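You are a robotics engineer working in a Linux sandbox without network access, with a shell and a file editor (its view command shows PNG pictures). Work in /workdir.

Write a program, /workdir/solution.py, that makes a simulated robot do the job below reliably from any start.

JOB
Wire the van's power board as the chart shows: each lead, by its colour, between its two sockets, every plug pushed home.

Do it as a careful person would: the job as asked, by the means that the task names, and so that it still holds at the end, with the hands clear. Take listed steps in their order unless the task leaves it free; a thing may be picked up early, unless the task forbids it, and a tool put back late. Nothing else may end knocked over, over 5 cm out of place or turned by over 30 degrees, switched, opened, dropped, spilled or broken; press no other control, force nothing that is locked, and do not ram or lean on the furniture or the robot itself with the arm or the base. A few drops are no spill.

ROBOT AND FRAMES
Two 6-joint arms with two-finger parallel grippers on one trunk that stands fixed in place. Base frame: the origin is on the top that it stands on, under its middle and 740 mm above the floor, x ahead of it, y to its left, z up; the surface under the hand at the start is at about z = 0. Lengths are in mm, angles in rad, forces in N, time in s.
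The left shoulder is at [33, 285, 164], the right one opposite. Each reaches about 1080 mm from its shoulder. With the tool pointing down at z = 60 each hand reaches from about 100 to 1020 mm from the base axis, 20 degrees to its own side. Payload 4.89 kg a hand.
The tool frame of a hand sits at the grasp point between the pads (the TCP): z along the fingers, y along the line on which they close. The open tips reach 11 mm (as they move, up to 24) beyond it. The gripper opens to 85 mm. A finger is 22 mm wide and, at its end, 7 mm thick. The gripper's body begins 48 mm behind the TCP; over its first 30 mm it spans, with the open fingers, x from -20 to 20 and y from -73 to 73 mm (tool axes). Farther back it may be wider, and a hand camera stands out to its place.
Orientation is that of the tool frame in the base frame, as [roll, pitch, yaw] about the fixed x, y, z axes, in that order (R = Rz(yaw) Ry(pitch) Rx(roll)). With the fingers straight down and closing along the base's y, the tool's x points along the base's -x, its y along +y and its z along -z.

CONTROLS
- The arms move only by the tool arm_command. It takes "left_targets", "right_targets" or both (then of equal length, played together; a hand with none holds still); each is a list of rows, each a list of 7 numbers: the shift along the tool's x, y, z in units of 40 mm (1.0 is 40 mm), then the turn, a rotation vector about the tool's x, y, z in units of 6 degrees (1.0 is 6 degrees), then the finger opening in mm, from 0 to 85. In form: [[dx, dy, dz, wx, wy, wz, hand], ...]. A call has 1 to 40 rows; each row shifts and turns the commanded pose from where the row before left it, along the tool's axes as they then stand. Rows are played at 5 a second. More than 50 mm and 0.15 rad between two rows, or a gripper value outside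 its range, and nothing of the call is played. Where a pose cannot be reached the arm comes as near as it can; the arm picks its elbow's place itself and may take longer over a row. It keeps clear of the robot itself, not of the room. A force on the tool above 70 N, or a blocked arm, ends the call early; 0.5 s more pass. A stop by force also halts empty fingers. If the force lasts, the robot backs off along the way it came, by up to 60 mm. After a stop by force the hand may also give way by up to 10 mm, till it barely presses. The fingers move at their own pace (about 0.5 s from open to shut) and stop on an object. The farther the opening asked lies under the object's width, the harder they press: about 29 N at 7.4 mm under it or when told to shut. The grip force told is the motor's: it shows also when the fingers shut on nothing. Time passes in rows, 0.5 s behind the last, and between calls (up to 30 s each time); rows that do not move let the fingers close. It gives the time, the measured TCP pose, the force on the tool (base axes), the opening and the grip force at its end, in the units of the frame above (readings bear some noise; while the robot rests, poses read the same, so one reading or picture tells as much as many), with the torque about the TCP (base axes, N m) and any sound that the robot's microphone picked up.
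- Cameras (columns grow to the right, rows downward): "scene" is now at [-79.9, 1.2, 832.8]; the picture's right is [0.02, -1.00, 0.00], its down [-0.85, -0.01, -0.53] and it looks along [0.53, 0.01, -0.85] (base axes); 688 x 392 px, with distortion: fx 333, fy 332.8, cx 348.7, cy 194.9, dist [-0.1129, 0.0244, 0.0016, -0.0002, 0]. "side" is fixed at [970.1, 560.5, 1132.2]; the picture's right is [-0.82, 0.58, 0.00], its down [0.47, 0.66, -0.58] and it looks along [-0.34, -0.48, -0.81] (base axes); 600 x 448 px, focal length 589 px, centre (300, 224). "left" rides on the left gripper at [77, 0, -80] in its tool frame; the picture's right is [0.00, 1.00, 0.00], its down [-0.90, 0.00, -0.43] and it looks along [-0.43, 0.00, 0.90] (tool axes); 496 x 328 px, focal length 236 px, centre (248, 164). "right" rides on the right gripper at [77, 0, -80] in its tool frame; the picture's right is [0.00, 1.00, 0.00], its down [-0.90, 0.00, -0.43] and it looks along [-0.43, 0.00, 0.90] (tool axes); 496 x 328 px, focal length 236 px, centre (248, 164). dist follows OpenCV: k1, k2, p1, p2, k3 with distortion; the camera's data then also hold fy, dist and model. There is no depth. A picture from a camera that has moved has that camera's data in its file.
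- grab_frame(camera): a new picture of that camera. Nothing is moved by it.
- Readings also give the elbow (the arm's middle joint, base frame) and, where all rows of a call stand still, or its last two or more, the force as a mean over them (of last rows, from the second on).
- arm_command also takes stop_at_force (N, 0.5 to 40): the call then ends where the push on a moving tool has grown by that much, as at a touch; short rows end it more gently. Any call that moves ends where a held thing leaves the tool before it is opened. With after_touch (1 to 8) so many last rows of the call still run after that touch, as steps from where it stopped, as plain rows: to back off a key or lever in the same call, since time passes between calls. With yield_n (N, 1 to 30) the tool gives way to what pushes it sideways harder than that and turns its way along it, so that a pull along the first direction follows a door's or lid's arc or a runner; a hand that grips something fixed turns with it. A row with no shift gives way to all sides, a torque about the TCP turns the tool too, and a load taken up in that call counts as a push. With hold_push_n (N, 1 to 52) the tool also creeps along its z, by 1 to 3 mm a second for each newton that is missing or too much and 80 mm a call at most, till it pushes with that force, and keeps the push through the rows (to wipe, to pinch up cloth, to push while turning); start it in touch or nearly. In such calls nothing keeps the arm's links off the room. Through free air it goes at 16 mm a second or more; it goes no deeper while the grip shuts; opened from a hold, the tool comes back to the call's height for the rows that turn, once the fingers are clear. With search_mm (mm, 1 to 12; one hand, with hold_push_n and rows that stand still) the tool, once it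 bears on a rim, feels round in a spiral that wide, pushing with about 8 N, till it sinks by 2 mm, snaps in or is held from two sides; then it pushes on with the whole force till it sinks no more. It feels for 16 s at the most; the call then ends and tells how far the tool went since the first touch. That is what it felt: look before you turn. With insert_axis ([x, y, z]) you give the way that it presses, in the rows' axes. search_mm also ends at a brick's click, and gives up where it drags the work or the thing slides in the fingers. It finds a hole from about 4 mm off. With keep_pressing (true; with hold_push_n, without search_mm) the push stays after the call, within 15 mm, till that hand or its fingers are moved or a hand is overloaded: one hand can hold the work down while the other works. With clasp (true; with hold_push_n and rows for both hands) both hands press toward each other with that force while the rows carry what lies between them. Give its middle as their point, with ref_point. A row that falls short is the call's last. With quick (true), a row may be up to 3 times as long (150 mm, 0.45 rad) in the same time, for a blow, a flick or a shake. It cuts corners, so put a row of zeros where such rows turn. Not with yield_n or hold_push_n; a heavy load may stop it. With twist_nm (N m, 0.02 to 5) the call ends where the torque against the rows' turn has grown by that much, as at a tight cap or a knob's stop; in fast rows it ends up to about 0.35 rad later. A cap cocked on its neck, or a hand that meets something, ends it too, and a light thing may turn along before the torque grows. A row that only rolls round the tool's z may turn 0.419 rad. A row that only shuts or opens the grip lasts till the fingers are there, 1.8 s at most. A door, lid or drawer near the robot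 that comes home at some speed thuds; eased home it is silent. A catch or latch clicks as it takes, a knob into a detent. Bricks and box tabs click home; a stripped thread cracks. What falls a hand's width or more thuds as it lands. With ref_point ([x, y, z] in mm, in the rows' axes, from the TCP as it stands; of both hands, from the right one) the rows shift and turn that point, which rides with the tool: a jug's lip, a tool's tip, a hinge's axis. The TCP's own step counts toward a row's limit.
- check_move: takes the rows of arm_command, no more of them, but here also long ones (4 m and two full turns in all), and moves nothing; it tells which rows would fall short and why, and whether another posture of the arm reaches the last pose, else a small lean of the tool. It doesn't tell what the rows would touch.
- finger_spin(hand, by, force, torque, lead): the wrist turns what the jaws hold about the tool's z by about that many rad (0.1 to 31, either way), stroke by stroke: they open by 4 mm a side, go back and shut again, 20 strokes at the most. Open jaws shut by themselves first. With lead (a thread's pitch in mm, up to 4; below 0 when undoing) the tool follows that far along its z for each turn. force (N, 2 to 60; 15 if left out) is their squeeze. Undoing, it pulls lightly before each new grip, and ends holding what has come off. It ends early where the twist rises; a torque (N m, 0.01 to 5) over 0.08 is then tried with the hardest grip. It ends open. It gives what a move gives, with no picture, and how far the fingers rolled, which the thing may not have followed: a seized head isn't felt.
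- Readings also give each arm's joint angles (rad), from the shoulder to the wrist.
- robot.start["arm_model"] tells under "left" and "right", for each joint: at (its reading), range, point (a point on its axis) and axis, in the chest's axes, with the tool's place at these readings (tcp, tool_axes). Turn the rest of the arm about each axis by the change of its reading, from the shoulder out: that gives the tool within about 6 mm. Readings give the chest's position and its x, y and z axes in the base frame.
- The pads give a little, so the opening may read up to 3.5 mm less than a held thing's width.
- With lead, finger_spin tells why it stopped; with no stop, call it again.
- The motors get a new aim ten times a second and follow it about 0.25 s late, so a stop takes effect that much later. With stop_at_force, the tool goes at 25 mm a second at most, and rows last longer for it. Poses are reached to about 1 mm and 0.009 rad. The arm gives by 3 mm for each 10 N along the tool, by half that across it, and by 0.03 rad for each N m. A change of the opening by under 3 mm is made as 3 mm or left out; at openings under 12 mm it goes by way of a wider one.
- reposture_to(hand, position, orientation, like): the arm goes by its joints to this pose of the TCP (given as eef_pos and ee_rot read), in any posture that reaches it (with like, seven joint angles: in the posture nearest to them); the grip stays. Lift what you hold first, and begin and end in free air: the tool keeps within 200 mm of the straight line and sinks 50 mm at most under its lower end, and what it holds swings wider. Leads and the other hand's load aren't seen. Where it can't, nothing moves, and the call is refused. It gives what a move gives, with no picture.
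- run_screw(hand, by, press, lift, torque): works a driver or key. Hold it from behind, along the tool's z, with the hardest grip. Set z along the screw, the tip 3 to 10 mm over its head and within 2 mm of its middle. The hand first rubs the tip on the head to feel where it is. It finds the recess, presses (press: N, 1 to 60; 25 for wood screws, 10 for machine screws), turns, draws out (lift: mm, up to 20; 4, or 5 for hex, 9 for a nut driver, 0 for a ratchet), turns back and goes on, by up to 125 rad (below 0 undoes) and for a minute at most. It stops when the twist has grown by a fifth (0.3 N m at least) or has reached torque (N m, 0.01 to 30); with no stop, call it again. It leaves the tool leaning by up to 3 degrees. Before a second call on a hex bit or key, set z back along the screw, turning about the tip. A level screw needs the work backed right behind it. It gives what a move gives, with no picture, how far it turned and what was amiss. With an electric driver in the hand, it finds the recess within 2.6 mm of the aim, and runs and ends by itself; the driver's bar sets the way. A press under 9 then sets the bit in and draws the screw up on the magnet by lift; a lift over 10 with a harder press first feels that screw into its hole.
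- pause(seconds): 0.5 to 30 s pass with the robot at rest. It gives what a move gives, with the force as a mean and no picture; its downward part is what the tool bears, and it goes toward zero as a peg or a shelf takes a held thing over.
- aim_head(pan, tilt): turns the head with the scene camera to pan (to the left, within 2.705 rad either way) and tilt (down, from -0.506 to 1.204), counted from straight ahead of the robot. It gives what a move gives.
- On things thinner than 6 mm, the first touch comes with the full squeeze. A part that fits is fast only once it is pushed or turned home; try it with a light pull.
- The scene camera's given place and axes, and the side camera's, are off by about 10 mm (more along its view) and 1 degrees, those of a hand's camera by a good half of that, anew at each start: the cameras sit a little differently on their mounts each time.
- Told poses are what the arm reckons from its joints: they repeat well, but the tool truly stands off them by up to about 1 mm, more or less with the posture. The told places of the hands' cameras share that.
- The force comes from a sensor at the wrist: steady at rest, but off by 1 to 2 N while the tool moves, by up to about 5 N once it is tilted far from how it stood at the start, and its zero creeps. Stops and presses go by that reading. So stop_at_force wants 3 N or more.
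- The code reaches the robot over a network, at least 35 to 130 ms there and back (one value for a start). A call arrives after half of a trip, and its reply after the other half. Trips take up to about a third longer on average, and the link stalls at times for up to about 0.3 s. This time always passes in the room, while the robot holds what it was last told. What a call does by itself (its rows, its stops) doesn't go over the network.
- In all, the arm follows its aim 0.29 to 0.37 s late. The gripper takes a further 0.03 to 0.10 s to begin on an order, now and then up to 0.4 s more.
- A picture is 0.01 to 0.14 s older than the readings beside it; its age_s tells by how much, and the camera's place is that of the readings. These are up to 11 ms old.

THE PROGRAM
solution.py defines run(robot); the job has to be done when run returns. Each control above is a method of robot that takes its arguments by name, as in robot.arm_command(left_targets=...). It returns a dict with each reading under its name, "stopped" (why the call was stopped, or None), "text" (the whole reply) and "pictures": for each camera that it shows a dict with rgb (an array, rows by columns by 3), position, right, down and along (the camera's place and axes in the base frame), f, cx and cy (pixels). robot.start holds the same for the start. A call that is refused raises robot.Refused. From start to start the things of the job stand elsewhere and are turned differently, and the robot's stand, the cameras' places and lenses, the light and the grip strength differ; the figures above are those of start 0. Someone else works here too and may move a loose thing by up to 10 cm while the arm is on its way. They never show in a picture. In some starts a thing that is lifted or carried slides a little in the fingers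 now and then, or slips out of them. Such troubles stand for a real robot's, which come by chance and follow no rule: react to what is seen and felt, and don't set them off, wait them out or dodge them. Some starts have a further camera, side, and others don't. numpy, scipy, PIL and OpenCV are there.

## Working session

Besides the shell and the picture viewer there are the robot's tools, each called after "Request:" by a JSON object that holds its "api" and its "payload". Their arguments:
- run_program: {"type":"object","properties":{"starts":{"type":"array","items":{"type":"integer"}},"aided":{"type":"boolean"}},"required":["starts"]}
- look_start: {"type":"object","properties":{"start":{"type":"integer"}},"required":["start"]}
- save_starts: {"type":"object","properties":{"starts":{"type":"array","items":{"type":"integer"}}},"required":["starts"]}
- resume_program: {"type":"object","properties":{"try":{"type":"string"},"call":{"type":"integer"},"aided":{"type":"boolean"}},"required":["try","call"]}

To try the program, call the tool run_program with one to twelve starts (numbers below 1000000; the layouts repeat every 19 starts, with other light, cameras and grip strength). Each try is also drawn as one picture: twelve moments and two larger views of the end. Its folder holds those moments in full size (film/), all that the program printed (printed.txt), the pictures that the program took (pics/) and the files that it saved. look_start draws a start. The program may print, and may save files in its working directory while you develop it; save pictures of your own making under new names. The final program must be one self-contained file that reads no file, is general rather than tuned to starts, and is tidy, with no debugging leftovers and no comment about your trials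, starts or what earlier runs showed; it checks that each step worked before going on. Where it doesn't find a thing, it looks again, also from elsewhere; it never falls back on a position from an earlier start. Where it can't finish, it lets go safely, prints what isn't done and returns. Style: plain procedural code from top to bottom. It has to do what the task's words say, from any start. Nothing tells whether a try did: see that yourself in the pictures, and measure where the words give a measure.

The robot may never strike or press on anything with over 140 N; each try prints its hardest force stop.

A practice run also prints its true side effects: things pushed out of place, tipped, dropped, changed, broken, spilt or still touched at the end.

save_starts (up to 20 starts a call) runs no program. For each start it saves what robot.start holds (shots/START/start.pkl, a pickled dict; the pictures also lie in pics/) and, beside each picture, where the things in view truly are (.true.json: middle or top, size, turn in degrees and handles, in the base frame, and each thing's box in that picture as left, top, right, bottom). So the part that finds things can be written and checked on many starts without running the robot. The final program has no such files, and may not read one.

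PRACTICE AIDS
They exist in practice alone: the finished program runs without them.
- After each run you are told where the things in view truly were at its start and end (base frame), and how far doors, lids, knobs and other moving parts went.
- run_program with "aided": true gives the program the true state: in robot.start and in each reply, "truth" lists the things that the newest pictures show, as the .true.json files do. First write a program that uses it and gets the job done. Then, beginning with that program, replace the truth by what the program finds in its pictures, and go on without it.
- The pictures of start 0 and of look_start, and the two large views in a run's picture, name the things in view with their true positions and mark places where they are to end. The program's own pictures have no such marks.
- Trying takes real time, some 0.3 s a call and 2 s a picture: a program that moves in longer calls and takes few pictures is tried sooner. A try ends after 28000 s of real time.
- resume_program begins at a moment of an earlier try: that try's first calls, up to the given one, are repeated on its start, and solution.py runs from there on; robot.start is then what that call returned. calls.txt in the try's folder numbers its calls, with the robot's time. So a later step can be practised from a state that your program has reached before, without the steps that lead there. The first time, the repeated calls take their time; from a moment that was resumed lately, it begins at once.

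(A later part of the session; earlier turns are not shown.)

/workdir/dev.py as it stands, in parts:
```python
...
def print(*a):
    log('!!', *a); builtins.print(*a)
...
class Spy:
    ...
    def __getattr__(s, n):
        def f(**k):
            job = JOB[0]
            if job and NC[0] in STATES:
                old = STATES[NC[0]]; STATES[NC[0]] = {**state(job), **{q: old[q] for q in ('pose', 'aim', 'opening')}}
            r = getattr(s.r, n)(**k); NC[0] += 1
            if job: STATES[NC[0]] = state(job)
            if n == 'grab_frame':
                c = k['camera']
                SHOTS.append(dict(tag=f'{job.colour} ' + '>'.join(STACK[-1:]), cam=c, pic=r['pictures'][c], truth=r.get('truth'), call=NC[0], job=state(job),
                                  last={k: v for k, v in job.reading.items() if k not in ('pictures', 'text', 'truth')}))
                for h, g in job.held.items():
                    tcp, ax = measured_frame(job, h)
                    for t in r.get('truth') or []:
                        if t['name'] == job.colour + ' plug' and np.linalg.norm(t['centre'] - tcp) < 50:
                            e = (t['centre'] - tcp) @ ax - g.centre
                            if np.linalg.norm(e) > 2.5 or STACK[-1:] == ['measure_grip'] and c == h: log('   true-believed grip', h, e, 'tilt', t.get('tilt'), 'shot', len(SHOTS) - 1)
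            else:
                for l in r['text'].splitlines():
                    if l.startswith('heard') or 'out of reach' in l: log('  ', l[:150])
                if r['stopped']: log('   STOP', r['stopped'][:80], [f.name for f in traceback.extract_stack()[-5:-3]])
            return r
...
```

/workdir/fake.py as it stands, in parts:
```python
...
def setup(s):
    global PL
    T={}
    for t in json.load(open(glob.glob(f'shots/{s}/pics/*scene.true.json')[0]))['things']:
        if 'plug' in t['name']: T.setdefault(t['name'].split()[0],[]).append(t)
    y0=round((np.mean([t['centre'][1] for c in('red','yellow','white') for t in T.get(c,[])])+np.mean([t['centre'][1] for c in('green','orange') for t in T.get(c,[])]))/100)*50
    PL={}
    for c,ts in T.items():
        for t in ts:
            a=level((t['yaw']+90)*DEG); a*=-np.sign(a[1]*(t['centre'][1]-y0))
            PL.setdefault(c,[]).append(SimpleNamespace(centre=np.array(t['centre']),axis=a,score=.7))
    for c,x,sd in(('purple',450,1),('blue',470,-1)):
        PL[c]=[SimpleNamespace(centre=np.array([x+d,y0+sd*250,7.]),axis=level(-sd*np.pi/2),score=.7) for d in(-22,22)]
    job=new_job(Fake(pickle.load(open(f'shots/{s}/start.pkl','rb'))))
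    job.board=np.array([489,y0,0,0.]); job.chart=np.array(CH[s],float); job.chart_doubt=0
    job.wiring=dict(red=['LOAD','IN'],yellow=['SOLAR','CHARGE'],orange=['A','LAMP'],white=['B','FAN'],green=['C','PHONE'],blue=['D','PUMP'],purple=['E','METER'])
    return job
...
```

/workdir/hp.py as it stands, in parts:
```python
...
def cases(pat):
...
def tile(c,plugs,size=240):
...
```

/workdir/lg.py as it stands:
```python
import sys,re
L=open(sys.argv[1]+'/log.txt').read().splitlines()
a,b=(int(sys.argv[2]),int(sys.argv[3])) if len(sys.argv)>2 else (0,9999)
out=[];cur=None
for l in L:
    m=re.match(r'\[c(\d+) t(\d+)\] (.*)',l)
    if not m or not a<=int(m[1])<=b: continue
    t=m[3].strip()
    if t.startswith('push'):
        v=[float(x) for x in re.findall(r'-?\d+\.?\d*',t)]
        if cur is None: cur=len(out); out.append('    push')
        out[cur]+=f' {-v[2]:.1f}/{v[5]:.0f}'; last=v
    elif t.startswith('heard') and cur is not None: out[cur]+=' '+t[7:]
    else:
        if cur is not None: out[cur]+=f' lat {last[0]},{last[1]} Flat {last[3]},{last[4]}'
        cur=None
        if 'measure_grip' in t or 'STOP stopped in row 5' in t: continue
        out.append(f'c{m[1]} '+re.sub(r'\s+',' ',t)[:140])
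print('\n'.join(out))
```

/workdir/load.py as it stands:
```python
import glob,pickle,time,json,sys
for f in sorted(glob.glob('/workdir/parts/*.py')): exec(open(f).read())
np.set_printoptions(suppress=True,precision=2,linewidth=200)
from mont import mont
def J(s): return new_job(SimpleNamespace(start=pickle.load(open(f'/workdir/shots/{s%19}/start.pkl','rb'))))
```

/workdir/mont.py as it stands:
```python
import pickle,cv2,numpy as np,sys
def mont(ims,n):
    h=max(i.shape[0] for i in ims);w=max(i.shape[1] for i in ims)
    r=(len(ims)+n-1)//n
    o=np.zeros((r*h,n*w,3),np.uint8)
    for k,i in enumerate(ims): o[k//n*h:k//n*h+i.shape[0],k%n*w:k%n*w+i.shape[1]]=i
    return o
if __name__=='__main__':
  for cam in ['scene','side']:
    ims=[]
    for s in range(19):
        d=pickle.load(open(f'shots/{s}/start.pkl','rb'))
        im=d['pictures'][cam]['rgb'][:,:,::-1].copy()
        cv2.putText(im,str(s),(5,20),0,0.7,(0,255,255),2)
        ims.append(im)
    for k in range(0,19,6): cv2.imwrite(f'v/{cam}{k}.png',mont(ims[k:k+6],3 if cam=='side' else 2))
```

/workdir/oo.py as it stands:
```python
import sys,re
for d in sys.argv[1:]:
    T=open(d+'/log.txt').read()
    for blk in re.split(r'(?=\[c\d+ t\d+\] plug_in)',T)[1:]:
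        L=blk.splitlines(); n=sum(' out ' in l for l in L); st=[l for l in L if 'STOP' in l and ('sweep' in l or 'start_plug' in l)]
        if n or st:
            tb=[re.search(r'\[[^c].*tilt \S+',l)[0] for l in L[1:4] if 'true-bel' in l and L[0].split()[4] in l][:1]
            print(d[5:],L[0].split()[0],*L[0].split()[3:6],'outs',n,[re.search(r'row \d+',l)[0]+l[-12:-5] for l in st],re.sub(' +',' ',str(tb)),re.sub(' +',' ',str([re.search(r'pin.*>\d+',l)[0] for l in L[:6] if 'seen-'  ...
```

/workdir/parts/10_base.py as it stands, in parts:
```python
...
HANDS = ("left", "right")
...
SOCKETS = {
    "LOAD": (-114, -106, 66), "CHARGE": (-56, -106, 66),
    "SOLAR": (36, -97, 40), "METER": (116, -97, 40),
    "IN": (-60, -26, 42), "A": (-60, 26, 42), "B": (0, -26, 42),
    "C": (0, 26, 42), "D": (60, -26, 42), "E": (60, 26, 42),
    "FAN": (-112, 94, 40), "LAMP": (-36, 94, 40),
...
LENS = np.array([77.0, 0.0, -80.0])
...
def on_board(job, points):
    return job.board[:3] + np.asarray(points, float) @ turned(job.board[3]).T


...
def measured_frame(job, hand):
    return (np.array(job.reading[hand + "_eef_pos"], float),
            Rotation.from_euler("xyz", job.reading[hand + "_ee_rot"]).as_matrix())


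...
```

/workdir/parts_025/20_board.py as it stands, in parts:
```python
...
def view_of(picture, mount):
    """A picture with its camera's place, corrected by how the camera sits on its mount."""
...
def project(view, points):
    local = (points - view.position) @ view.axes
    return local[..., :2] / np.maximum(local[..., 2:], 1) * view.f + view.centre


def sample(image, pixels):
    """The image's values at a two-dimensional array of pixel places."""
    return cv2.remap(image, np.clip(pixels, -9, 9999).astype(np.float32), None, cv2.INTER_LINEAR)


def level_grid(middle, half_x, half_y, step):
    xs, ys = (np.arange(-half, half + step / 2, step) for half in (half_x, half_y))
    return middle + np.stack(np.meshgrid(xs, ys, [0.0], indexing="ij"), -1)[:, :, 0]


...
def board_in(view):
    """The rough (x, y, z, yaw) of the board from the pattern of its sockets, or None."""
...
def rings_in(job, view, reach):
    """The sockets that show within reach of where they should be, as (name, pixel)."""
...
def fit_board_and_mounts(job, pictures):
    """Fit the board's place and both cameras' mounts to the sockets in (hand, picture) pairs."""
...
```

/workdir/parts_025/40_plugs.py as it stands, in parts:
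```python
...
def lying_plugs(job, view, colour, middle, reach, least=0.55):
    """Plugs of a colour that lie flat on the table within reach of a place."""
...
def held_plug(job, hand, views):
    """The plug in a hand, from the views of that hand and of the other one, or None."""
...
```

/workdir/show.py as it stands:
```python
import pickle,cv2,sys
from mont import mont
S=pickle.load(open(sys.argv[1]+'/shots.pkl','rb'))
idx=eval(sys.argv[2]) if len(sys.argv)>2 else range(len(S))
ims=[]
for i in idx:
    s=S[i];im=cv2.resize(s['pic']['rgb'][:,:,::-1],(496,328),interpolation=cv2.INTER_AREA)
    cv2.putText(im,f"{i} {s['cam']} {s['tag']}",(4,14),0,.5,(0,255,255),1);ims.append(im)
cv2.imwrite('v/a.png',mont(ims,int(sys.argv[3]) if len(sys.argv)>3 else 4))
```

```bash
cd /workdir
python lg.py runs/025_start13 318 397 | cut -c1-200; python lg.py runs/025_start13 686 744 | cut -c1-220; python lg.py runs/025_start14 532 560 | cut -c1-200; cat hptest.py reg.py
```

```text
    push -0.0/0 -0.0/0 -0.0/2 0.1/6 0.1/10 0.1/11 lat 0.0,0.0 Flat 0.7,0.1
c326 out [ 1.1 -0.5 -1.8] F [ 1.4 -2.2 3.5] w 12.8
    push -0.0/1 -0.0/1 -0.0/3 0.1/7 0.1/9 0.3/12 lat 0.0,0.0 Flat -0.1,0.2
c335 out [-2.4 3.3 -2. ] F [ 0.5 -2. 2. ] w 12.8
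    push -0.0/0 -0.0/0 -0.0/3 -0.0/5 -0.0/8 0.4/11 lat 0.0,0.0 Flat -0.8,-0.1
c344 out [ 1.2 -3.6 -2.3] F [ 0.2 -2.3 3.8] w 12.8
    push -0.0/-0 -0.0/-0 -0.0/3 -0.0/4 -0.0/8 0.1/10 0.6/12 0.6/15 1.3/16 2.1/18 2.9/18 3.5/20 4.7/21 5.5/22 lat 0.0,0.0 Flat 3.1,-5.0
c361 in [-1.5 -2.1 -8.1] F [-0.2 -1.5 3.6] w 12.8
c362 press_on_shoulder yellow left SOLAR shot 50
    push 1.5/0 3.9/0 5.9/0 8.9/0 11.0/1 14.1/1 16.3/1 19.4/0 21.4/1 24.4/1 26.2/0 28.6/0 32.0/1 34.0/0 35.9/0 37.8/3 37.8/3 37.8/3 lat 0.3,0.1 Flat 0.8,0.4
c388 !! yellow lead: the plug did not go home in SOLAR
c389 unplug yellow SOLAR shot 51
c389 pull_out yellow left SOLAR shot 51
c396 grasp left width 44.0 0.0 at [ 526.4 -249.3 54.3] [120. -30.] err [-0.3 0.4 0.7] [-0.1 0.8 0.5]
c396 !! yellow lead: the fingers missed the plug
c397 unplug yellow SOLAR shot 51
c397 pull_out yellow left SOLAR shot 51
c686 grasp right width 12.8 32.6 at [474.7 112.2 223.8] [300. -21.] err [ 0.6 -0.4 -0.8] [-0.5 0.2 0. ]
c687 plug_in orange right A shot 62
c689 true-believed grip right [0.5 0.4 4.8] tilt 6 shot 62
c690 true-believed grip left [0.7 0.1 0.2] tilt 2 shot 63
c690 true-believed grip right [0.5 0.4 4.8] tilt 6 shot 63
c690 seen-believed [0.7 0. 5.1] pin [2.7 0. 3.6] angle 56>50 [62.4 57.8]
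    push -0.0/3 -0.0/6 0.2/10 0.5/13 lat 0.0,0.0 Flat 1.1,2.3
c701 out [1.1 1.3 0.2] F [0.7 1.9 2.1] w 12.8
    push -0.0/2 -0.0/6 0.1/8 0.7/12 0.9/15 2.1/16 2.7/18 4.2/20 5.6/20 6.7/20 8.1/21 9.6/22 lat 0.0,0.0 Flat 2.8,6.8
c716 in [ 3.4 8.2 -9.3] F [1.7 1.4 3.2] w 12.8
c717 press_on_shoulder orange right A shot 64
    push 1.6/-0 3.5/0 6.8/-1 8.7/-1 11.1/-0 14.1/0 16.0/0 19.2/-1 21.3/-0 23.3/-1 26.5/-1 28.7/-0 31.6/-1 33.4/-1 36.6/-0 37.5/3 37.5/2 37.5/3 lat 0.1,-0.4 Flat -0.3,0.5
c743 !! orange lead: the plug did not go home in A
c744 unplug orange A shot 65
c744 pull_out orange right A shot 65
c535 pick_up white shot 150
c538 plugs [104.1 75.2] s0.60 c0.00 [114.6 36.1] s0.59 c0.48 [100.9 144.7] s0.55 c0.00
c538 !! white lead: no clear way for the arms
c539 pick_up white shot 151
c541 plugs [189.7 148.9] s0.61 c0.00 [104. 75.8] s0.59 c0.00 [185. 127.3] s0.57 c0.00 [120.4 139. ] s0.57 c0.00
c541 !! white lead: no clear way for the arms
c542 pick_up white shot 152
c544 plugs [188.1 148.7] s0.61 c0.00
c544 !! white lead: the plugs are out of reach
c545 pick_up white shot 153
c547 plugs [97.3 76.7] s0.58 c0.48 [181.5 147.5] s0.58 c0.00 [ 94. 112.8] s0.55 c0.00
c549 STOP stopped in row 15 (left hand): the force on the tool passed its limit at 82 N (t ['pick_up', 'travel']
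c549 !! white lead: stopped in row 15 (left hand): the force on the tool passed its limit at 82 N (the readings are from after the stop); the com
c549 pick_up white shot 154
c552 plugs [87.1 86. ] s0.61 c0.42 [108.3 144.5] s0.59 c0.00 [179.5 139.1] s0.55 c0.00
c552 !! white lead: no clear way for the arms
c553 pick_up white shot 155
c555 plugs [85.3 85.7] s0.70 c0.48
c556 !! white lead: no clear way for the arms
c556 pick_up red shot 156
c558 plugs [514.9 220.9] s0.75 c0.00 [558.7 223.4] s0.73 c0.00
exec(open('hp.py').read())
C=cases(sys.argv[1]);E=[];o=[]
for c in C:
    p=held_plug(c.job,c.h,c.views);g=c.job.held[c.h]
    if p is None: o.append(c.name+' none');continue
    s=grip_on(c.job,c.h,p);ch=grip_point(s,PIN_TIP)-grip_point(g,PIN_TIP)
    tc=(c.truth['centre']-c.tcp)@c.ax if c.truth else None
    if c.truth: E.append(np.r_[(s.centre-tc)[[0,2]],abs(s.angle-g.angle)/DEG-c.truth.get('tilt',0)])
    if np.linalg.norm(ch)>4 or abs(s.angle-g.angle)>9*DEG: o.append(f"{c.name} {c.job.colour[:2]} c{(s.centre-g.centre)[[0,2]].round(1)} a{(s.angle-g.angle)/DEG:.0f} s{p.score:.2f}"+(f" T{(tc-g.centre)[[0,2]].round(1)} {c.truth.get('tilt')}" if c.truth else ''))
E=np.array(E);print(len(E),E.mean(0),E.std(0),np.abs(E).max(0));print(' | '.join(o))
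# regression of lying/hanging detection on saved shots
exec(open('load.py').read())
bad=[];n=0;SC={};HS={};T=[]
for d in sorted(glob.glob(sys.argv[1])):
  S=pickle.load(open(d+'/shots.pkl','rb'));i=0
  while i<len(S):
    s=S[i];job=SimpleNamespace(**s['job'])
    V=lambda k:view_of(S[k]['pic'],job.mount[S[k]['cam']])
    if s['tag'].endswith('find_lead'):
        v=V(i);mid=v.position+v.axes@(0,-.17,1)*v.position[2]/-(v.axes@(0,-.17,1))[2];P=lying_plugs(job,v,job.colour,mid,130);n+=1
        SC.setdefault(job.colour,[]).extend(p.score for p in P)
        tr=[t['centre'] for t in s['truth'] or [] if t['name']==job.colour+' plug']
        if len(P)!=2 or (tr and max(min(np.linalg.norm(p.centre-t) for t in tr) for p in P)>2.5): bad.append((d[5:],i,job.colour,[(p.centre[:2],round(p.score,2)) for p in P],tr))
    if s['tag'].endswith('take_free_plug') and i+2<len(S) and S[i+2]['tag']==s['tag']:
        p=S[i+2]['job']['pose'][s['cam']]; spot=p[:3]-25*level(p[3])
        t=time.time();a=hanging_plug([V(i),V(i+1)],job.colour,spot,70);T.append(time.time()-t)
        b=hanging_plug([V(i),V(i+1),V(i+2)],job.colour,a.centre,6) if a else None
        if not b or np.linalg.norm(b.centre-spot)>3: bad.append((d[5:],i,job.colour,'hang',b and b.centre-spot))
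        else: HS.setdefault(job.colour,[]).append(b.scores.min())
        i+=2
    i+=1
print(n,{c:round(float(min(v)),2) for c,v in SC.items()},{c:round(float(min(v)),2) for c,v in HS.items()},'max t',max(T));print(*bad,sep='\n')
```

```bash
cd /workdir && cat hp.py; cat > t.py <<'E'
exec(open('load.py').read())
# hsv of lying plugs at true places, per run
for d in sorted(glob.glob('runs/025*')+glob.glob('runs/014_start[4678]')+glob.glob('runs/014_start1[67]')+glob.glob('runs/012_start[025]')):
    S=pickle.load(open(d+'/shots.pkl','rb'));D={}
    for s in S:
        if not s['tag'].endswith(('survey_table','find_lead')): continue
        job=SimpleNamespace(**s['job']);v=view_of(s['pic'],job.mount[s['cam']])
        hsv=cv2.cvtColor(cv2.GaussianBlur(v.rgb.astype(np.float32),(0,0),.6),cv2.COLOR_RGB2HSV)
        for t in s['truth'] or []:
            if 'plug' in t['name'] and t['centre'][2]==7:
                u=project(v,np.array(t['centre']))
                if 5<u[0]<490 and 5<u[1]<190: D.setdefault(t['name'][0],[]).append(hsv[int(round(u[1])),int(round(u[0]))])
    print(d[5:].ljust(12),'  '.join(f"{k} {np.median((np.array(D[k])[:,0]+90)%360-90):.0f},{np.median(D[k],0)[1]:.2f},{np.median(D[k],0)[2]:.0f}" for k in 'roygw' if k in D))
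E
python t.py; ls shots
```

```text
exec(open('load.py').read())
import os
def cases(pat):
    out=[]
    for d in sorted(glob.glob(pat)):
        S=pickle.load(open(d+'/shots.pkl','rb'));i=0
        while i<len(S)-1:
            s=S[i]
            if s['tag'].endswith('measure_grip'):
                job=SimpleNamespace(**s['job']);job.reading=s['last'];h=s['cam']
                tcp,ax=measured_frame(job,h)
                tr=[t for q in S[i:i+2] for t in q['truth'] or [] if t['name']==job.colour+' plug' and np.linalg.norm(t['centre']-tcp)<50]
                out.append(SimpleNamespace(name=f'{d[5:].replace("_start","_")}:{i}',job=job,h=h,views=[view_of(q['pic'],job.mount[q['cam']]) for q in S[i:i+2]],tcp=tcp,ax=ax,truth=tr[0] if tr else None));i+=1
            i+=1
    return out
def tile(c,plugs,size=240):
    ims=[]
    for v,n in zip(c.views,(110,80)):
        m=project(v,c.tcp+c.ax@TIPS);k=size/n
        im=cv2.resize(cv2.getRectSubPix(v.rgb[:,:,::-1].copy(),(n,n),(float(m[0]),float(m[1]))),(size,size),interpolation=cv2.INTER_CUBIC)
        im=(255*(im/255.)**.6).astype(np.uint8)
        for (ce,a),col in zip(plugs,((0,255,255),(255,0,255))):
            for p in np.vstack([plug_outline(v,ce[None],a[None],0)[0],project(v,ce+PIN_TIP*a)]):
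                cv2.circle(im,tuple(int(round(x)) for x in (p-m)*k+size/2-.5),1,col,-1)
        ims.append(im)
    im=np.hstack(ims);cv2.putText(im,c.name,(3,12),0,.45,(0,255,0),1);return im
def believed(c):
    g=c.job.held[c.h];return c.tcp+c.ax@g.centre,c.ax@(grip_point(g,1)-g.centre)
012_start0   r 5,0.82,186  o 29,0.83,246  y 48,0.89,199  g 118,0.55,131  w 38,0.11,212
012_start2   r 4,0.84,184  o 27,0.85,216  y 46,0.86,217  g 124,0.61,126  w 27,0.15,204
012_start5   r 4,0.73,210  o 31,0.65,254  y 50,0.85,190  g 127,0.63,134  w 46,0.03,242
014_start16  r 4,0.77,195  o 28,0.80,248  y 49,0.82,216  g 123,0.59,151  w 36,0.10,216
014_start17  r 5,0.82,207  o 27,0.87,226  y 49,0.81,231  g 123,0.61,138  w 38,0.11,232
014_start4   r 6,0.69,234  o 31,0.84,230  y 49,0.88,219  g 124,0.61,129  w 42,0.08,253
014_start6   r 4,0.82,203  o 29,0.83,224  y 48,0.84,224  g 126,0.60,139  w 37,0.11,221
014_start7   r 5,0.80,177  o 28,0.86,225  y 53,0.88,189  g 116,0.51,150  w 75,0.05,210
014_start8   r 6,0.76,205  o 29,0.84,243  y 48,0.87,223  w 35,0.14,236
025_start1   r 7,0.79,198  o 27,0.73,240  y 51,0.83,214  g 114,0.55,149  w 46,0.10,210
025_start10  r 5,0.80,199  o 27,0.85,206  y 49,0.80,235  g 116,0.56,124  w 34,0.10,226
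025_start11  r 7,0.76,236  o 30,0.70,246  y 50,0.85,252  g 120,0.51,171  w 40,0.09,245
025_start12  r 6,0.80,208  o 30,0.66,255  y 53,0.73,239  g 116,0.52,177  w 70,0.06,242
025_start13  r 5,0.74,217  o 27,0.78,215  y 50,0.90,213  g 118,0.53,123  w 56,0.04,253
025_start14  r 7,0.56,246  o 31,0.53,245  y 53,0.42,247  g 117,0.41,192  w 79,0.01,251
025_start15  r 5,0.82,186  o 29,0.85,232  y 47,0.90,198  g 120,0.60,136  w 37,0.13,220
025_start18  r 6,0.78,211  o 29,0.66,239  y 49,0.82,216  g 123,0.51,170  w 37,0.09,227
025_start3   r 6,0.79,212  o 29,0.74,235  y 50,0.92,210  g 120,0.50,145  w 39,0.10,240
025_start9   r 6,0.80,198  o 29,0.83,224  y 46,0.88,216  g 120,0.53,142  w 29,0.17,214
0
1
10
11
12
13
14
15
16
17
18
2
3
4
5
6
7
8
9
```

Request:
{"api": "save_starts", "payload": {"starts": [100,101,102,103,104,105,106,107,108,109,110,111,112,113,114,115,116,117,118,119]}}

```text
shots/100: start.pkl, pics/000_scene.true.json, pics/000_right.true.json, pics/000_left.true.json, pics/000_side.true.json
shots/101: start.pkl, pics/000_scene.true.json, pics/000_right.true.json, pics/000_left.true.json, pics/000_side.true.json
shots/102: start.pkl, pics/000_scene.true.json, pics/000_right.true.json, pics/000_left.true.json, pics/000_side.true.json
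shots/103: start.pkl, pics/000_scene.true.json, pics/000_right.true.json, pics/000_left.true.json, pics/000_side.true.json
shots/104: start.pkl, pics/000_scene.true.json, pics/000_right.true.json, pics/000_left.true.json, pics/000_side.true.json
shots/105: start.pkl, pics/000_scene.true.json, pics/000_right.true.json, pics/000_left.true.json, pics/000_side.true.json
shots/106: start.pkl, pics/000_scene.true.json, pics/000_right.true.json, pics/000_left.true.json, pics/000_side.true.json
shots/107: start.pkl, pics/000_scene.true.json, pics/000_right.true.json, pics/000_left.true.json, pics/000_side.true.json
shots/108: start.pkl, pics/000_scene.true.json, pics/000_right.true.json, pics/000_left.true.json, pics/000_side.true.json
shots/109: start.pkl, pics/000_scene.true.json, pics/000_right.true.json, pics/000_left.true.json, pics/000_side.true.json
shots/110: start.pkl, pics/000_scene.true.json, pics/000_right.true.json, pics/000_left.true.json, pics/000_side.true.json
shots/111: start.pkl, pics/000_scene.true.json, pics/000_right.true.json, pics/000_left.true.json, pics/000_side.true.json
shots/112: start.pkl, pics/000_scene.true.json, pics/000_right.true.json, pics/000_left.true.json, pics/000_side.true.json
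shots/113: start.pkl, pics/000_scene.true.json, pics/000_right.true.json, pics/000_left.true.json, pics/000_side.true.json
shots/114: start.pkl, pics/000_scene.true.json, pics/000_right.true.json, pics/000_left.true.json, pics/000_side.true.json
shots/115: start.pkl, pics/000_scene.true.json, pics/000_right.true.json, pics/000_left.true.json, pics/000_side.true.json
shots/116: start.pkl, pics/000_scene.true.json, pics/000_right.true.json, pics/000_left.true.json, pics/000_side.true.json
shots/117: start.pkl, pics/000_scene.true.json, pics/000_right.true.json, pics/000_left.true.json, pics/000_side.true.json
shots/118: start.pkl, pics/000_scene.true.json, pics/000_right.true.json, pics/000_left.true.json, pics/000_side.true.json
shots/119: start.pkl, pics/000_scene.true.json, pics/000_right.true.json, pics/000_left.true.json, pics/000_side.true.json
```

Request:
{"api": "save_starts", "payload": {"starts": [120,121,122,123,124,125,126,127,128,129,130,131,132,133,134,135,136,137,138,139]}}

```text
shots/120: start.pkl, pics/000_scene.true.json, pics/000_right.true.json, pics/000_left.true.json, pics/000_side.true.json
shots/121: start.pkl, pics/000_scene.true.json, pics/000_right.true.json, pics/000_left.true.json, pics/000_side.true.json
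shots/122: start.pkl, pics/000_scene.true.json, pics/000_right.true.json, pics/000_left.true.json, pics/000_side.true.json
shots/123: start.pkl, pics/000_scene.true.json, pics/000_right.true.json, pics/000_left.true.json, pics/000_side.true.json
shots/124: start.pkl, pics/000_scene.true.json, pics/000_right.true.json, pics/000_left.true.json, pics/000_side.true.json
shots/125: start.pkl, pics/000_scene.true.json, pics/000_right.true.json, pics/000_left.true.json, pics/000_side.true.json
shots/126: start.pkl, pics/000_scene.true.json, pics/000_right.true.json, pics/000_left.true.json, pics/000_side.true.json
shots/127: start.pkl, pics/000_scene.true.json, pics/000_right.true.json, pics/000_left.true.json, pics/000_side.true.json
shots/128: start.pkl, pics/000_scene.true.json, pics/000_right.true.json, pics/000_left.true.json, pics/000_side.true.json
shots/129: start.pkl, pics/000_scene.true.json, pics/000_right.true.json, pics/000_left.true.json, pics/000_side.true.json
shots/130: start.pkl, pics/000_scene.true.json, pics/000_right.true.json, pics/000_left.true.json, pics/000_side.true.json
shots/131: start.pkl, pics/000_scene.true.json, pics/000_right.true.json, pics/000_left.true.json, pics/000_side.true.json
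shots/132: start.pkl, pics/000_scene.true.json, pics/000_right.true.json, pics/000_left.true.json, pics/000_side.true.json
shots/133: start.pkl, pics/000_scene.true.json, pics/000_right.true.json, pics/000_left.true.json, pics/000_side.true.json
shots/134: start.pkl, pics/000_scene.true.json, pics/000_right.true.json, pics/000_left.true.json, pics/000_side.true.json
shots/135: start.pkl, pics/000_scene.true.json, pics/000_right.true.json, pics/000_left.true.json, pics/000_side.true.json
shots/136: start.pkl, pics/000_scene.true.json, pics/000_right.true.json, pics/000_left.true.json, pics/000_side.true.json
shots/137: start.pkl, pics/000_scene.true.json, pics/000_right.true.json, pics/000_left.true.json, pics/000_side.true.json
shots/138: start.pkl, pics/000_scene.true.json, pics/000_right.true.json, pics/000_left.true.json, pics/000_side.true.json
shots/139: start.pkl, pics/000_scene.true.json, pics/000_right.true.json, pics/000_left.true.json, pics/000_side.true.json
```

Request:
{"api": "save_starts", "payload": {"starts": [140,141,142,143,144,145,146,147,148,149,150,151,152,153,154,155,156,157,158,159]}}

```text
shots/140: start.pkl, pics/000_scene.true.json, pics/000_right.true.json, pics/000_left.true.json, pics/000_side.true.json
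shots/141: start.pkl, pics/000_scene.true.json, pics/000_right.true.json, pics/000_left.true.json, pics/000_side.true.json
shots/142: start.pkl, pics/000_scene.true.json, pics/000_right.true.json, pics/000_left.true.json, pics/000_side.true.json
shots/143: start.pkl, pics/000_scene.true.json, pics/000_right.true.json, pics/000_left.true.json, pics/000_side.true.json
shots/144: start.pkl, pics/000_scene.true.json, pics/000_right.true.json, pics/000_left.true.json, pics/000_side.true.json
shots/145: start.pkl, pics/000_scene.true.json, pics/000_right.true.json, pics/000_left.true.json, pics/000_side.true.json
shots/146: start.pkl, pics/000_scene.true.json, pics/000_right.true.json, pics/000_left.true.json, pics/000_side.true.json
shots/147: start.pkl, pics/000_scene.true.json, pics/000_right.true.json, pics/000_left.true.json, pics/000_side.true.json
shots/148: start.pkl, pics/000_scene.true.json, pics/000_right.true.json, pics/000_left.true.json, pics/000_side.true.json
shots/149: start.pkl, pics/000_scene.true.json, pics/000_right.true.json, pics/000_left.true.json, pics/000_side.true.json
shots/150: start.pkl, pics/000_scene.true.json, pics/000_right.true.json, pics/000_left.true.json, pics/000_side.true.json
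shots/151: start.pkl, pics/000_scene.true.json, pics/000_right.true.json, pics/000_left.true.json, pics/000_side.true.json
shots/152: start.pkl, pics/000_scene.true.json, pics/000_right.true.json, pics/000_left.true.json, pics/000_side.true.json
shots/153: start.pkl, pics/000_scene.true.json, pics/000_right.true.json, pics/000_left.true.json, pics/000_side.true.json
shots/154: start.pkl, pics/000_scene.true.json, pics/000_right.true.json, pics/000_left.true.json, pics/000_side.true.json
shots/155: start.pkl, pics/000_scene.true.json, pics/000_right.true.json, pics/000_left.true.json, pics/000_side.true.json
shots/156: start.pkl, pics/000_scene.true.json, pics/000_right.true.json, pics/000_left.true.json, pics/000_side.true.json
shots/157: start.pkl, pics/000_scene.true.json, pics/000_right.true.json, pics/000_left.true.json, pics/000_side.true.json
shots/158: start.pkl, pics/000_scene.true.json, pics/000_right.true.json, pics/000_left.true.json, pics/000_side.true.json
shots/159: start.pkl, pics/000_scene.true.json, pics/000_right.true.json, pics/000_left.true.json, pics/000_side.true.json
```

```bash
cd /workdir; cat > t.py <<'E'
exec(open('load.py').read())
R=[]
for s in [*range(19),*range(100,160)]:
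    st=pickle.load(open(f'shots/{s}/start.pkl','rb'))
    for h in HANDS:
        v=view_of(st['pictures'][h],np.zeros(6));T=json.load(open(f'shots/{s}/pics/000_{h}.true.json'))['things']
        P=np.array([t['centre'] for t in T if 'lead' in t['name'] or 'plug' in t['name']])
        if not len(P): continue
        g=np.vstack([level_grid(p*(1,1,0),25,25,5.).reshape(-1,3) for p in P]);g=g[g[:,0]<680];u=project(v,g);u=u[(u>2).all(1)&(u<(492,190)).all(1)]
        if len(u)<30: continue
        c=np.median(sample(v.rgb,u[None])[0],0);G=v.rgb[...,1].astype(np.float32);nz=np.median(np.abs(sample(G-cv2.blur(G,(5,5)),np.rint(u[None]))))
        R.append((s,h,*c,nz))
A=np.array([r[2:] for r in R]);print(len(R))
F={'bright':A[:,1],'r/g':A[:,0]/A[:,1],'b/g':A[:,2]/A[:,1],'noise':A[:,3]}
for k,x in F.items():
    o=np.argsort(x);print(k,np.percentile(x,[0,5,50,95,100]),[f'{R[i][0]}{R[i][1][0]}' for i in o[:4]],[f'{R[i][0]}{R[i][1][0]}' for i in o[-5:]])
print([(r[1],r[2:]) for r in R if r[0] in(14,12)])
sel=[np.argsort(F[k])[i] for k,i in(('bright',0),('bright',1),('bright',-1),('bright',-2),('r/g',0),('r/g',-1),('b/g',0),('b/g',-1),('noise',-1))]
ims=[]
for i in sel:
    im=pickle.load(open(f'shots/{R[i][0]}/start.pkl','rb'))['pictures'][R[i][1]]['rgb'][:230,:,::-1].copy();cv2.putText(im,f'{R[i][:2]}',(4,14),0,.5,(0,255,255),1);ims.append(im)
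cv2.imwrite('v/a.png',mont(ims,3))
E
python t.py
```

```text
158
bright [ 85.    98.85 125.   165.6  195.  ] ['101l', '130l', '123l', '10r'] ['152l', '116r', '133r', '142l', '126l']
r/g [0.79 0.97 1.04 1.1  1.18] ['108r', '111l', '127r', '105l'] ['9l', '120r', '1r', '113l', '129r']
b/g [0.9  0.91 0.96 1.02 1.1 ] ['102l', '129r', '7r', '146r'] ['147r', '115l', '111l', '136l', '131l']
noise [1.04 1.16 1.76 2.86 3.72] ['14r', '18r', '133r', '17l'] ['120l', '114l', '108r', '110l', '5l']
[('left', (np.float64(120.0), np.float64(119.0), np.float64(111.0), np.float32(1.7600021))), ('right', (np.float64(145.0), np.float64(135.0), np.float64(123.0), np.float32(1.8800049))), ('left', (np.float64(181.0), np.float64(175.0), np.float64(169.0), np.float32(1.6799927))), ('right', (np.float64(165.0), np.float64(155.5), np.float64(146.0), np.float32(1.0399933)))]
```

View /workdir/v/a.png

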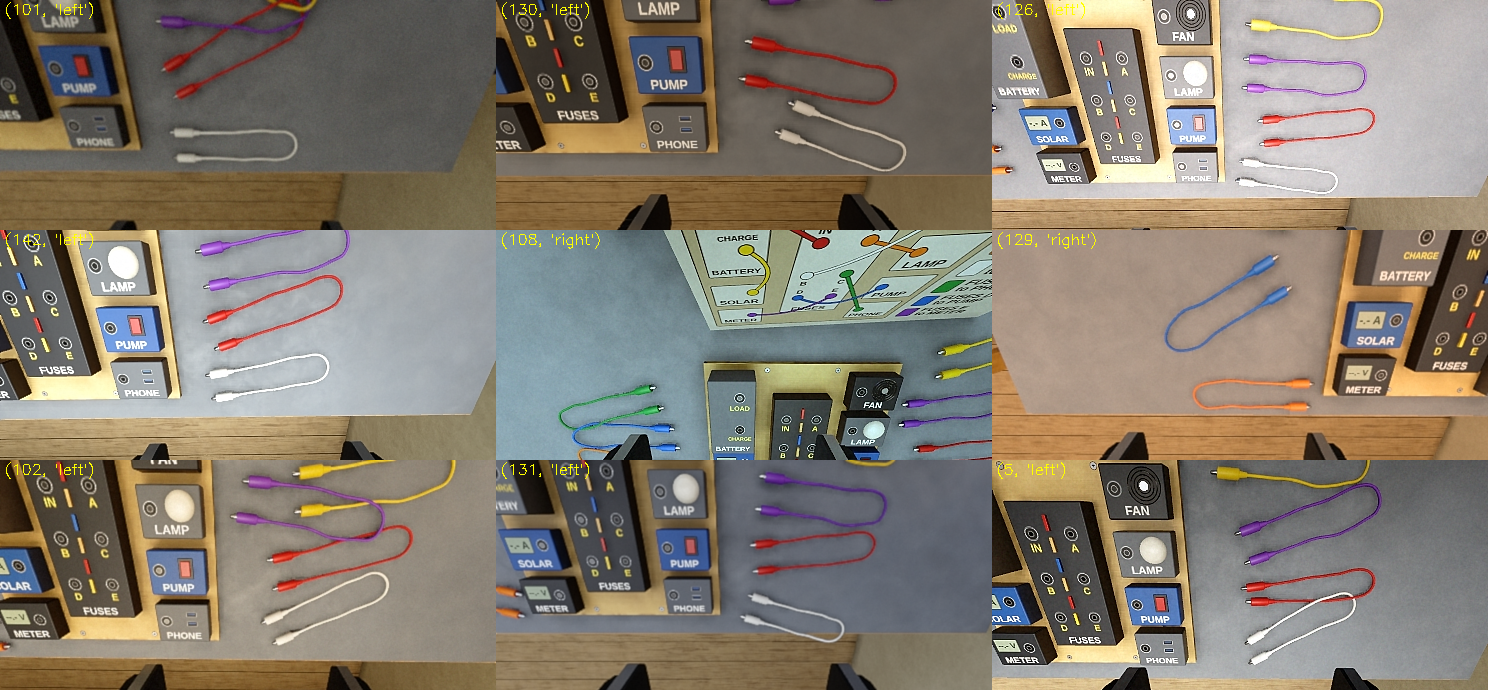

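```bash
cd /workdir && cat > t.py <<'E'
exec(open('hp.py').read())
for s in (6,101,120,7,102): print(s,[t['centre'][:2] for t in json.load(open(f'shots/{s}/pics/000_scene.true.json'))['things'] if 'plug' in t['name']][:4])
C=cases('runs/025_start12');ims=[]
for i in (1,5,6,8,10,11,20,22):
    c=C[i];p=held_plug(c.job,c.h,c.views);ims.append(tile(c,[(p.centre,p.axis)] if p else [],225))
cv2.imwrite('v/a.png',mont(ims,4))
for d,idx in(('025_start14',(13,15)),('025_start10',None)):
    S=pickle.load(open(f'runs/{d}/shots.pkl','rb'))
    for i in idx or [i for i,s in enumerate(S) if s['tag']=='blue pick_up']:
        s=S[i];job=SimpleNamespace(**s['job']);v=view_of(s['pic'],job.mount[s['cam']])
        print(d,i,job.pose[s['cam']],[(p.centre,p.axis,round(p.score,2)) for p in lying_plugs(job,v,job.colour,job.pose[s['cam']],8,0.1)])
E
python t.py
```

```text
6 [[561.0, 302.0], [523.0, 289.0], [384.0, 306.0], [345.0, 326.0]]
101 [[561.0, 302.0], [523.0, 289.0], [384.0, 306.0], [345.0, 326.0]]
120 [[561.0, 302.0], [523.0, 289.0], [384.0, 306.0], [345.0, 326.0]]
7 [[557.0, 225.0], [514.0, 216.0], [452.0, 251.0], [408.0, 245.0]]
102 [[557.0, 226.0], [514.0, 216.0], [452.0, 251.0], [408.0, 245.0]]
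025_start14 13 [435.4  235.74  40.53   4.67   1.05] [(array([432.03, 237.49,   7.  ]), array([0.45, 0.89, 0.  ]), np.float32(0.24))]
025_start14 15 [435.53 235.71  40.53   4.67   1.05] [(array([432.06, 238.09,   7.  ]), array([0.45, 0.89, 0.  ]), np.float32(0.24))]
025_start10 63 [ 503.51 -311.42   31.      1.68    0.  ] [(array([ 503.78, -311.49,    7.  ]), array([-0.1,  1. ,  0. ]), np.float32(0.34))]
025_start10 65 [ 503.59 -311.51   31.      1.68    0.  ] [(array([ 503.62, -311.46,    7.  ]), array([-0.09,  1.  ,  0.  ]), np.float32(0.33))]
025_start10 67 [ 459.68 -316.24   31.      1.68    0.  ] [(array([ 459.88, -316.76,    7.  ]), array([-0.11,  0.99,  0.  ]), np.float32(0.63))]
```

View /workdir/v/a.png

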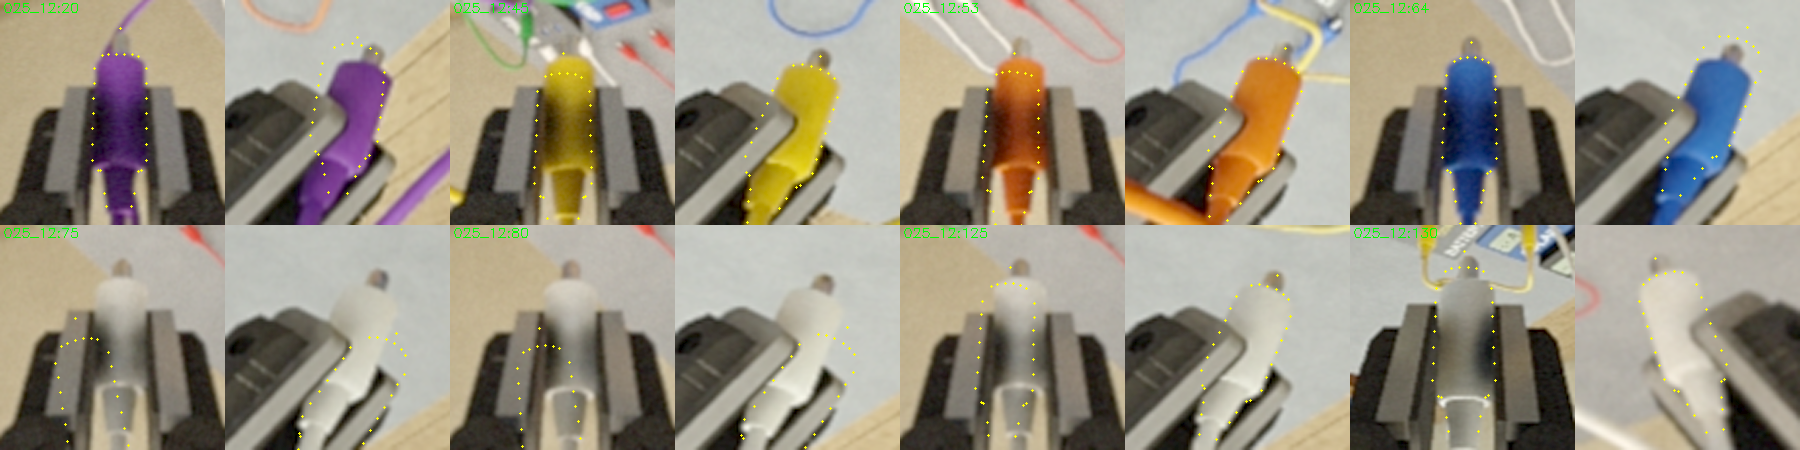

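```bash
cd /workdir && cat > cal.py <<'E'
exec(open('load.py').read())
for d in sorted(sum((glob.glob(p) for p in sys.argv[1].split()),[])):
    S=pickle.load(open(d+'/shots.pkl','rb'));job=SimpleNamespace(**S[-1]['job'])
    P=[(s['cam'],s['pic']) for s in S if s['tag'].endswith(' survey')][:-1]
    if len(sys.argv)>2:
        job.mount={h:np.zeros(6) for h in HANDS};job.board=board_in(view_of(P[0][1],np.zeros(6)));ok=fit_board_and_mounts(job,P)
    o=[]
    for h,p in P:
        v=view_of(p,job.mount[h]);R=rings_in(job,v,4)
        e=np.array([project(v,on_board(job,SOCKETS[n]))-u for n,u in R]);o.append(f"{h[0]}{len(R)}:{np.sqrt((e**2).mean()):.2f}")
    np.set_printoptions(precision=1)
    print(d[5:].replace('start','').ljust(7),' '.join(o),*[str(x).replace('  ',' ') for x in(job.board[:3],job.mount['left'][:3],job.mount['right'][:3])],[round(p['f']) for h,p in (P[0],P[-1])])
E
python cal.py 'runs/025*'; python - <<'E'
import pickle
S=pickle.load(open('/workdir/runs/025_start12/shots.pkl','rb'))
print({k:v for k,v in S[5]['pic'].items() if k!='rgb'})
E
python show.py runs/025_start12 "range(1,7)" 3
```

```text
025_1   l12:0.09 l14:0.14 l13:0.10 l12:0.08 r11:0.18 r13:0.15 r12:0.20 [488.6 -49.7  0.4] [ 1. -10.5 -13.2] [ -7.5  0.4 -10.2] [236, 236]
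025_10  l12:0.18 l14:0.35 l13:0.15 l12:0.52 r13:0.42 r13:0.20 r12:0.24 [489.2 -50.3  0.4] [-2.9 0.4 -1.2] [-3.2 -1.6 3.8] [236, 236]
025_11  l9:0.12 l12:0.26 l11:0.19 l12:0.29 r13:0.23 r12:0.21 r12:0.30 [488.6 -49.9  0.1] [-3.1 0.1 -2.6] [ 0.1 -1.1 2.9] [236, 236]
025_12  l10:0.09 l12:0.50 l11:0.42 l9:0.22 r10:0.41 r11:0.31 r8:0.93 [489.3 49.9 -0.4] [ 3.3 2.6 14.6] [2.6 2.4 4.3] [236, 236]
025_13  l10:0.09 l12:0.16 l11:0.14 l12:0.16 r12:0.16 r12:0.20 r10:0.15 [ 489. -149.6  -0.2] [-6.7 2.8 -5.7] [2.5 2.1 3.3] [236, 236]
025_14  l10:0.12 l12:0.16 l12:0.14 l12:0.11 r12:0.14 r12:0.20 r10:0.20 [489.  0.1  1. ] [0.6 4.7 0. ] [-1.1 -3.8 -2.8] [236, 236]
025_15  l11:0.14 l12:0.16 l12:0.13 l12:0.14 r13:0.19 r12:0.16 r10:0.14 [488.9 -50.  -0. ] [ -5.9  0.8 -11. ] [ 3.5 0.2 11.1] [236, 236]
025_18  l12:0.14 l14:0.32 l13:0.15 l12:0.19 r13:0.17 r12:0.12 r13:0.17 [489.1 50.  -0.4] [2.7 0.1 0.2] [2. 4. 2.7] [236, 236]
025_3   l9:0.08 l12:0.18 l11:0.16 l12:0.23 r12:0.32 r12:0.19 r13:0.10 [488.6 49.9  1. ] [-0.5 0.6 13.7] [ 0.4 5.7 -0.1] [236, 236]
025_9   l12:0.11 l14:0.26 l13:0.15 l13:0.15 r13:0.12 r12:0.18 r9:0.16 [489.3 49.7  0.6] [-7.1 0.8 5.7] [-2.5 1.1 11.2] [236, 236]
{'position': array([430.9,  49.7, 305.9]), 'right': array([-0.002,  1.   ,  0.003]), 'down': array([9.353e-01, 8.000e-04, 3.538e-01]), 'along': array([ 0.3538,  0.0035, -0.9353]), 'f': 236.4, 'cx': 248.0, 'cy': 164.0, 'age_s': 0.026}
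```

View /workdir/v/a.png

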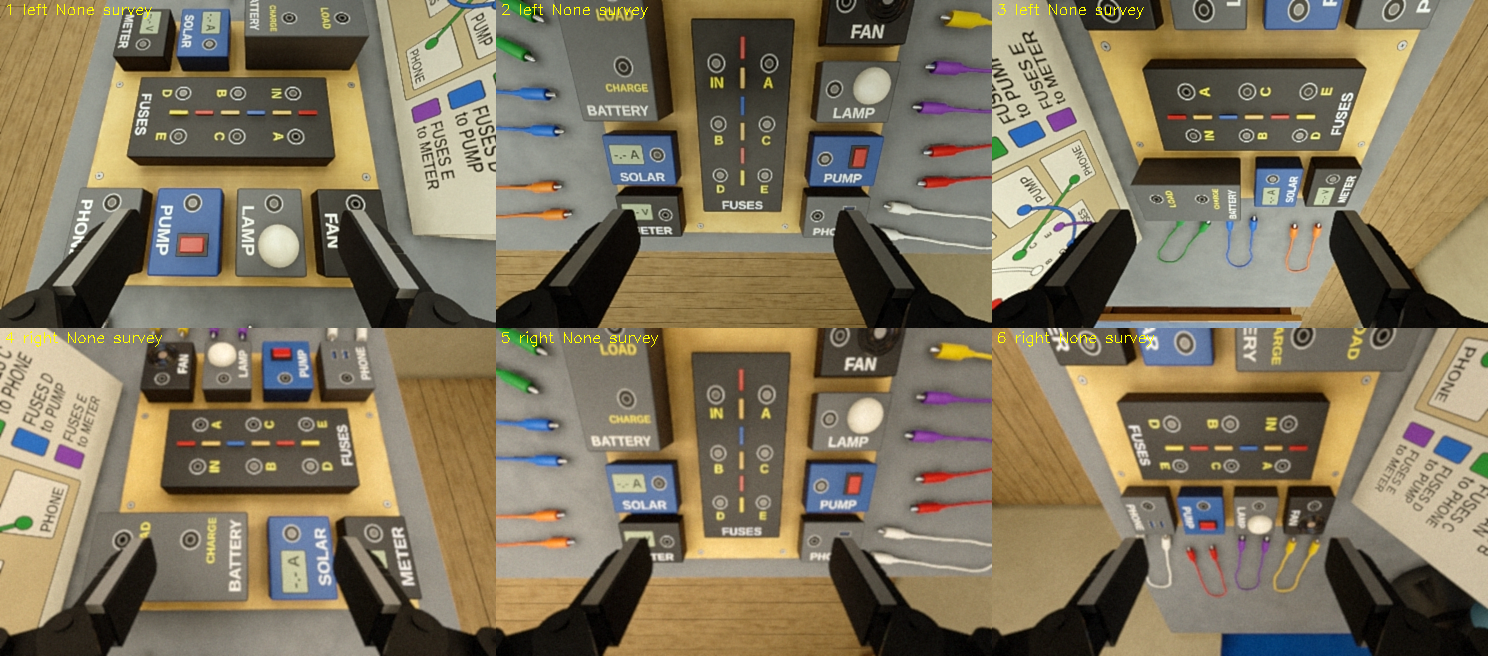

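```bash
cd /workdir && cat > t.py <<'E'
exec(open('load.py').read())
for d in sorted(glob.glob('runs/025*')):
    S=pickle.load(open(d+'/shots.pkl','rb'));o=[]
    for s in S[1:7]+[s for s in S if s['tag'].endswith('measure_grip')][:8:2]:
        job=SimpleNamespace(**s['job']);job.reading=s['last'];tcp,ax=measured_frame(job,s['cam'])
        o.append(f"{np.linalg.norm(tcp+ax@LENS-s['pic']['position']):.1f}/{s['pic']['age_s']*100:.0f}")
    print(d[5:],' '.join(o))
E
python t.py
```

```text
025_start1 0.4/2 1.1/4 0.7/4 0.5/2 0.8/2 0.7/2 0.5/2 0.5/4 0.6/2 0.5/2
025_start10 0.6/8 0.8/8 0.6/8 0.8/8 0.4/10 0.6/7 0.5/10 0.6/8 0.3/7 0.5/9
025_start11 0.5/4 0.6/3 0.3/4 0.5/2 0.7/2 0.4/4 0.6/3 0.6/2 0.5/2 0.6/2
025_start12 0.4/2 0.7/4 0.7/5 0.7/5 0.7/3 1.0/2 0.6/3 0.5/3 0.6/3 1.0/4
025_start13 0.4/2 1.0/2 0.7/3 0.2/4 0.3/5 0.4/4 0.4/4 0.5/5 0.6/4 0.8/4
025_start14 0.8/10 0.3/8 0.3/9 0.5/8 0.3/7 0.5/7 0.4/10 0.6/9 0.8/9 0.4/10
025_start15 0.5/10 0.7/10 0.9/10 0.3/11 0.5/10 0.7/9 0.3/12 0.3/12 0.6/9 0.8/12
025_start18 0.7/4 0.6/4 0.8/3 0.4/4 0.6/3 0.4/5 0.5/4 0.5/3 0.3/3 0.6/5
025_start3 0.6/5 0.6/3 0.7/3 0.7/3 0.5/3 0.7/4 0.5/3 0.6/5 0.5/4 0.4/5
025_start9 0.4/3 0.5/3 0.6/3 0.7/5 0.2/3 0.5/3 0.6/2 0.6/4 0.5/4 0.6/4
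```

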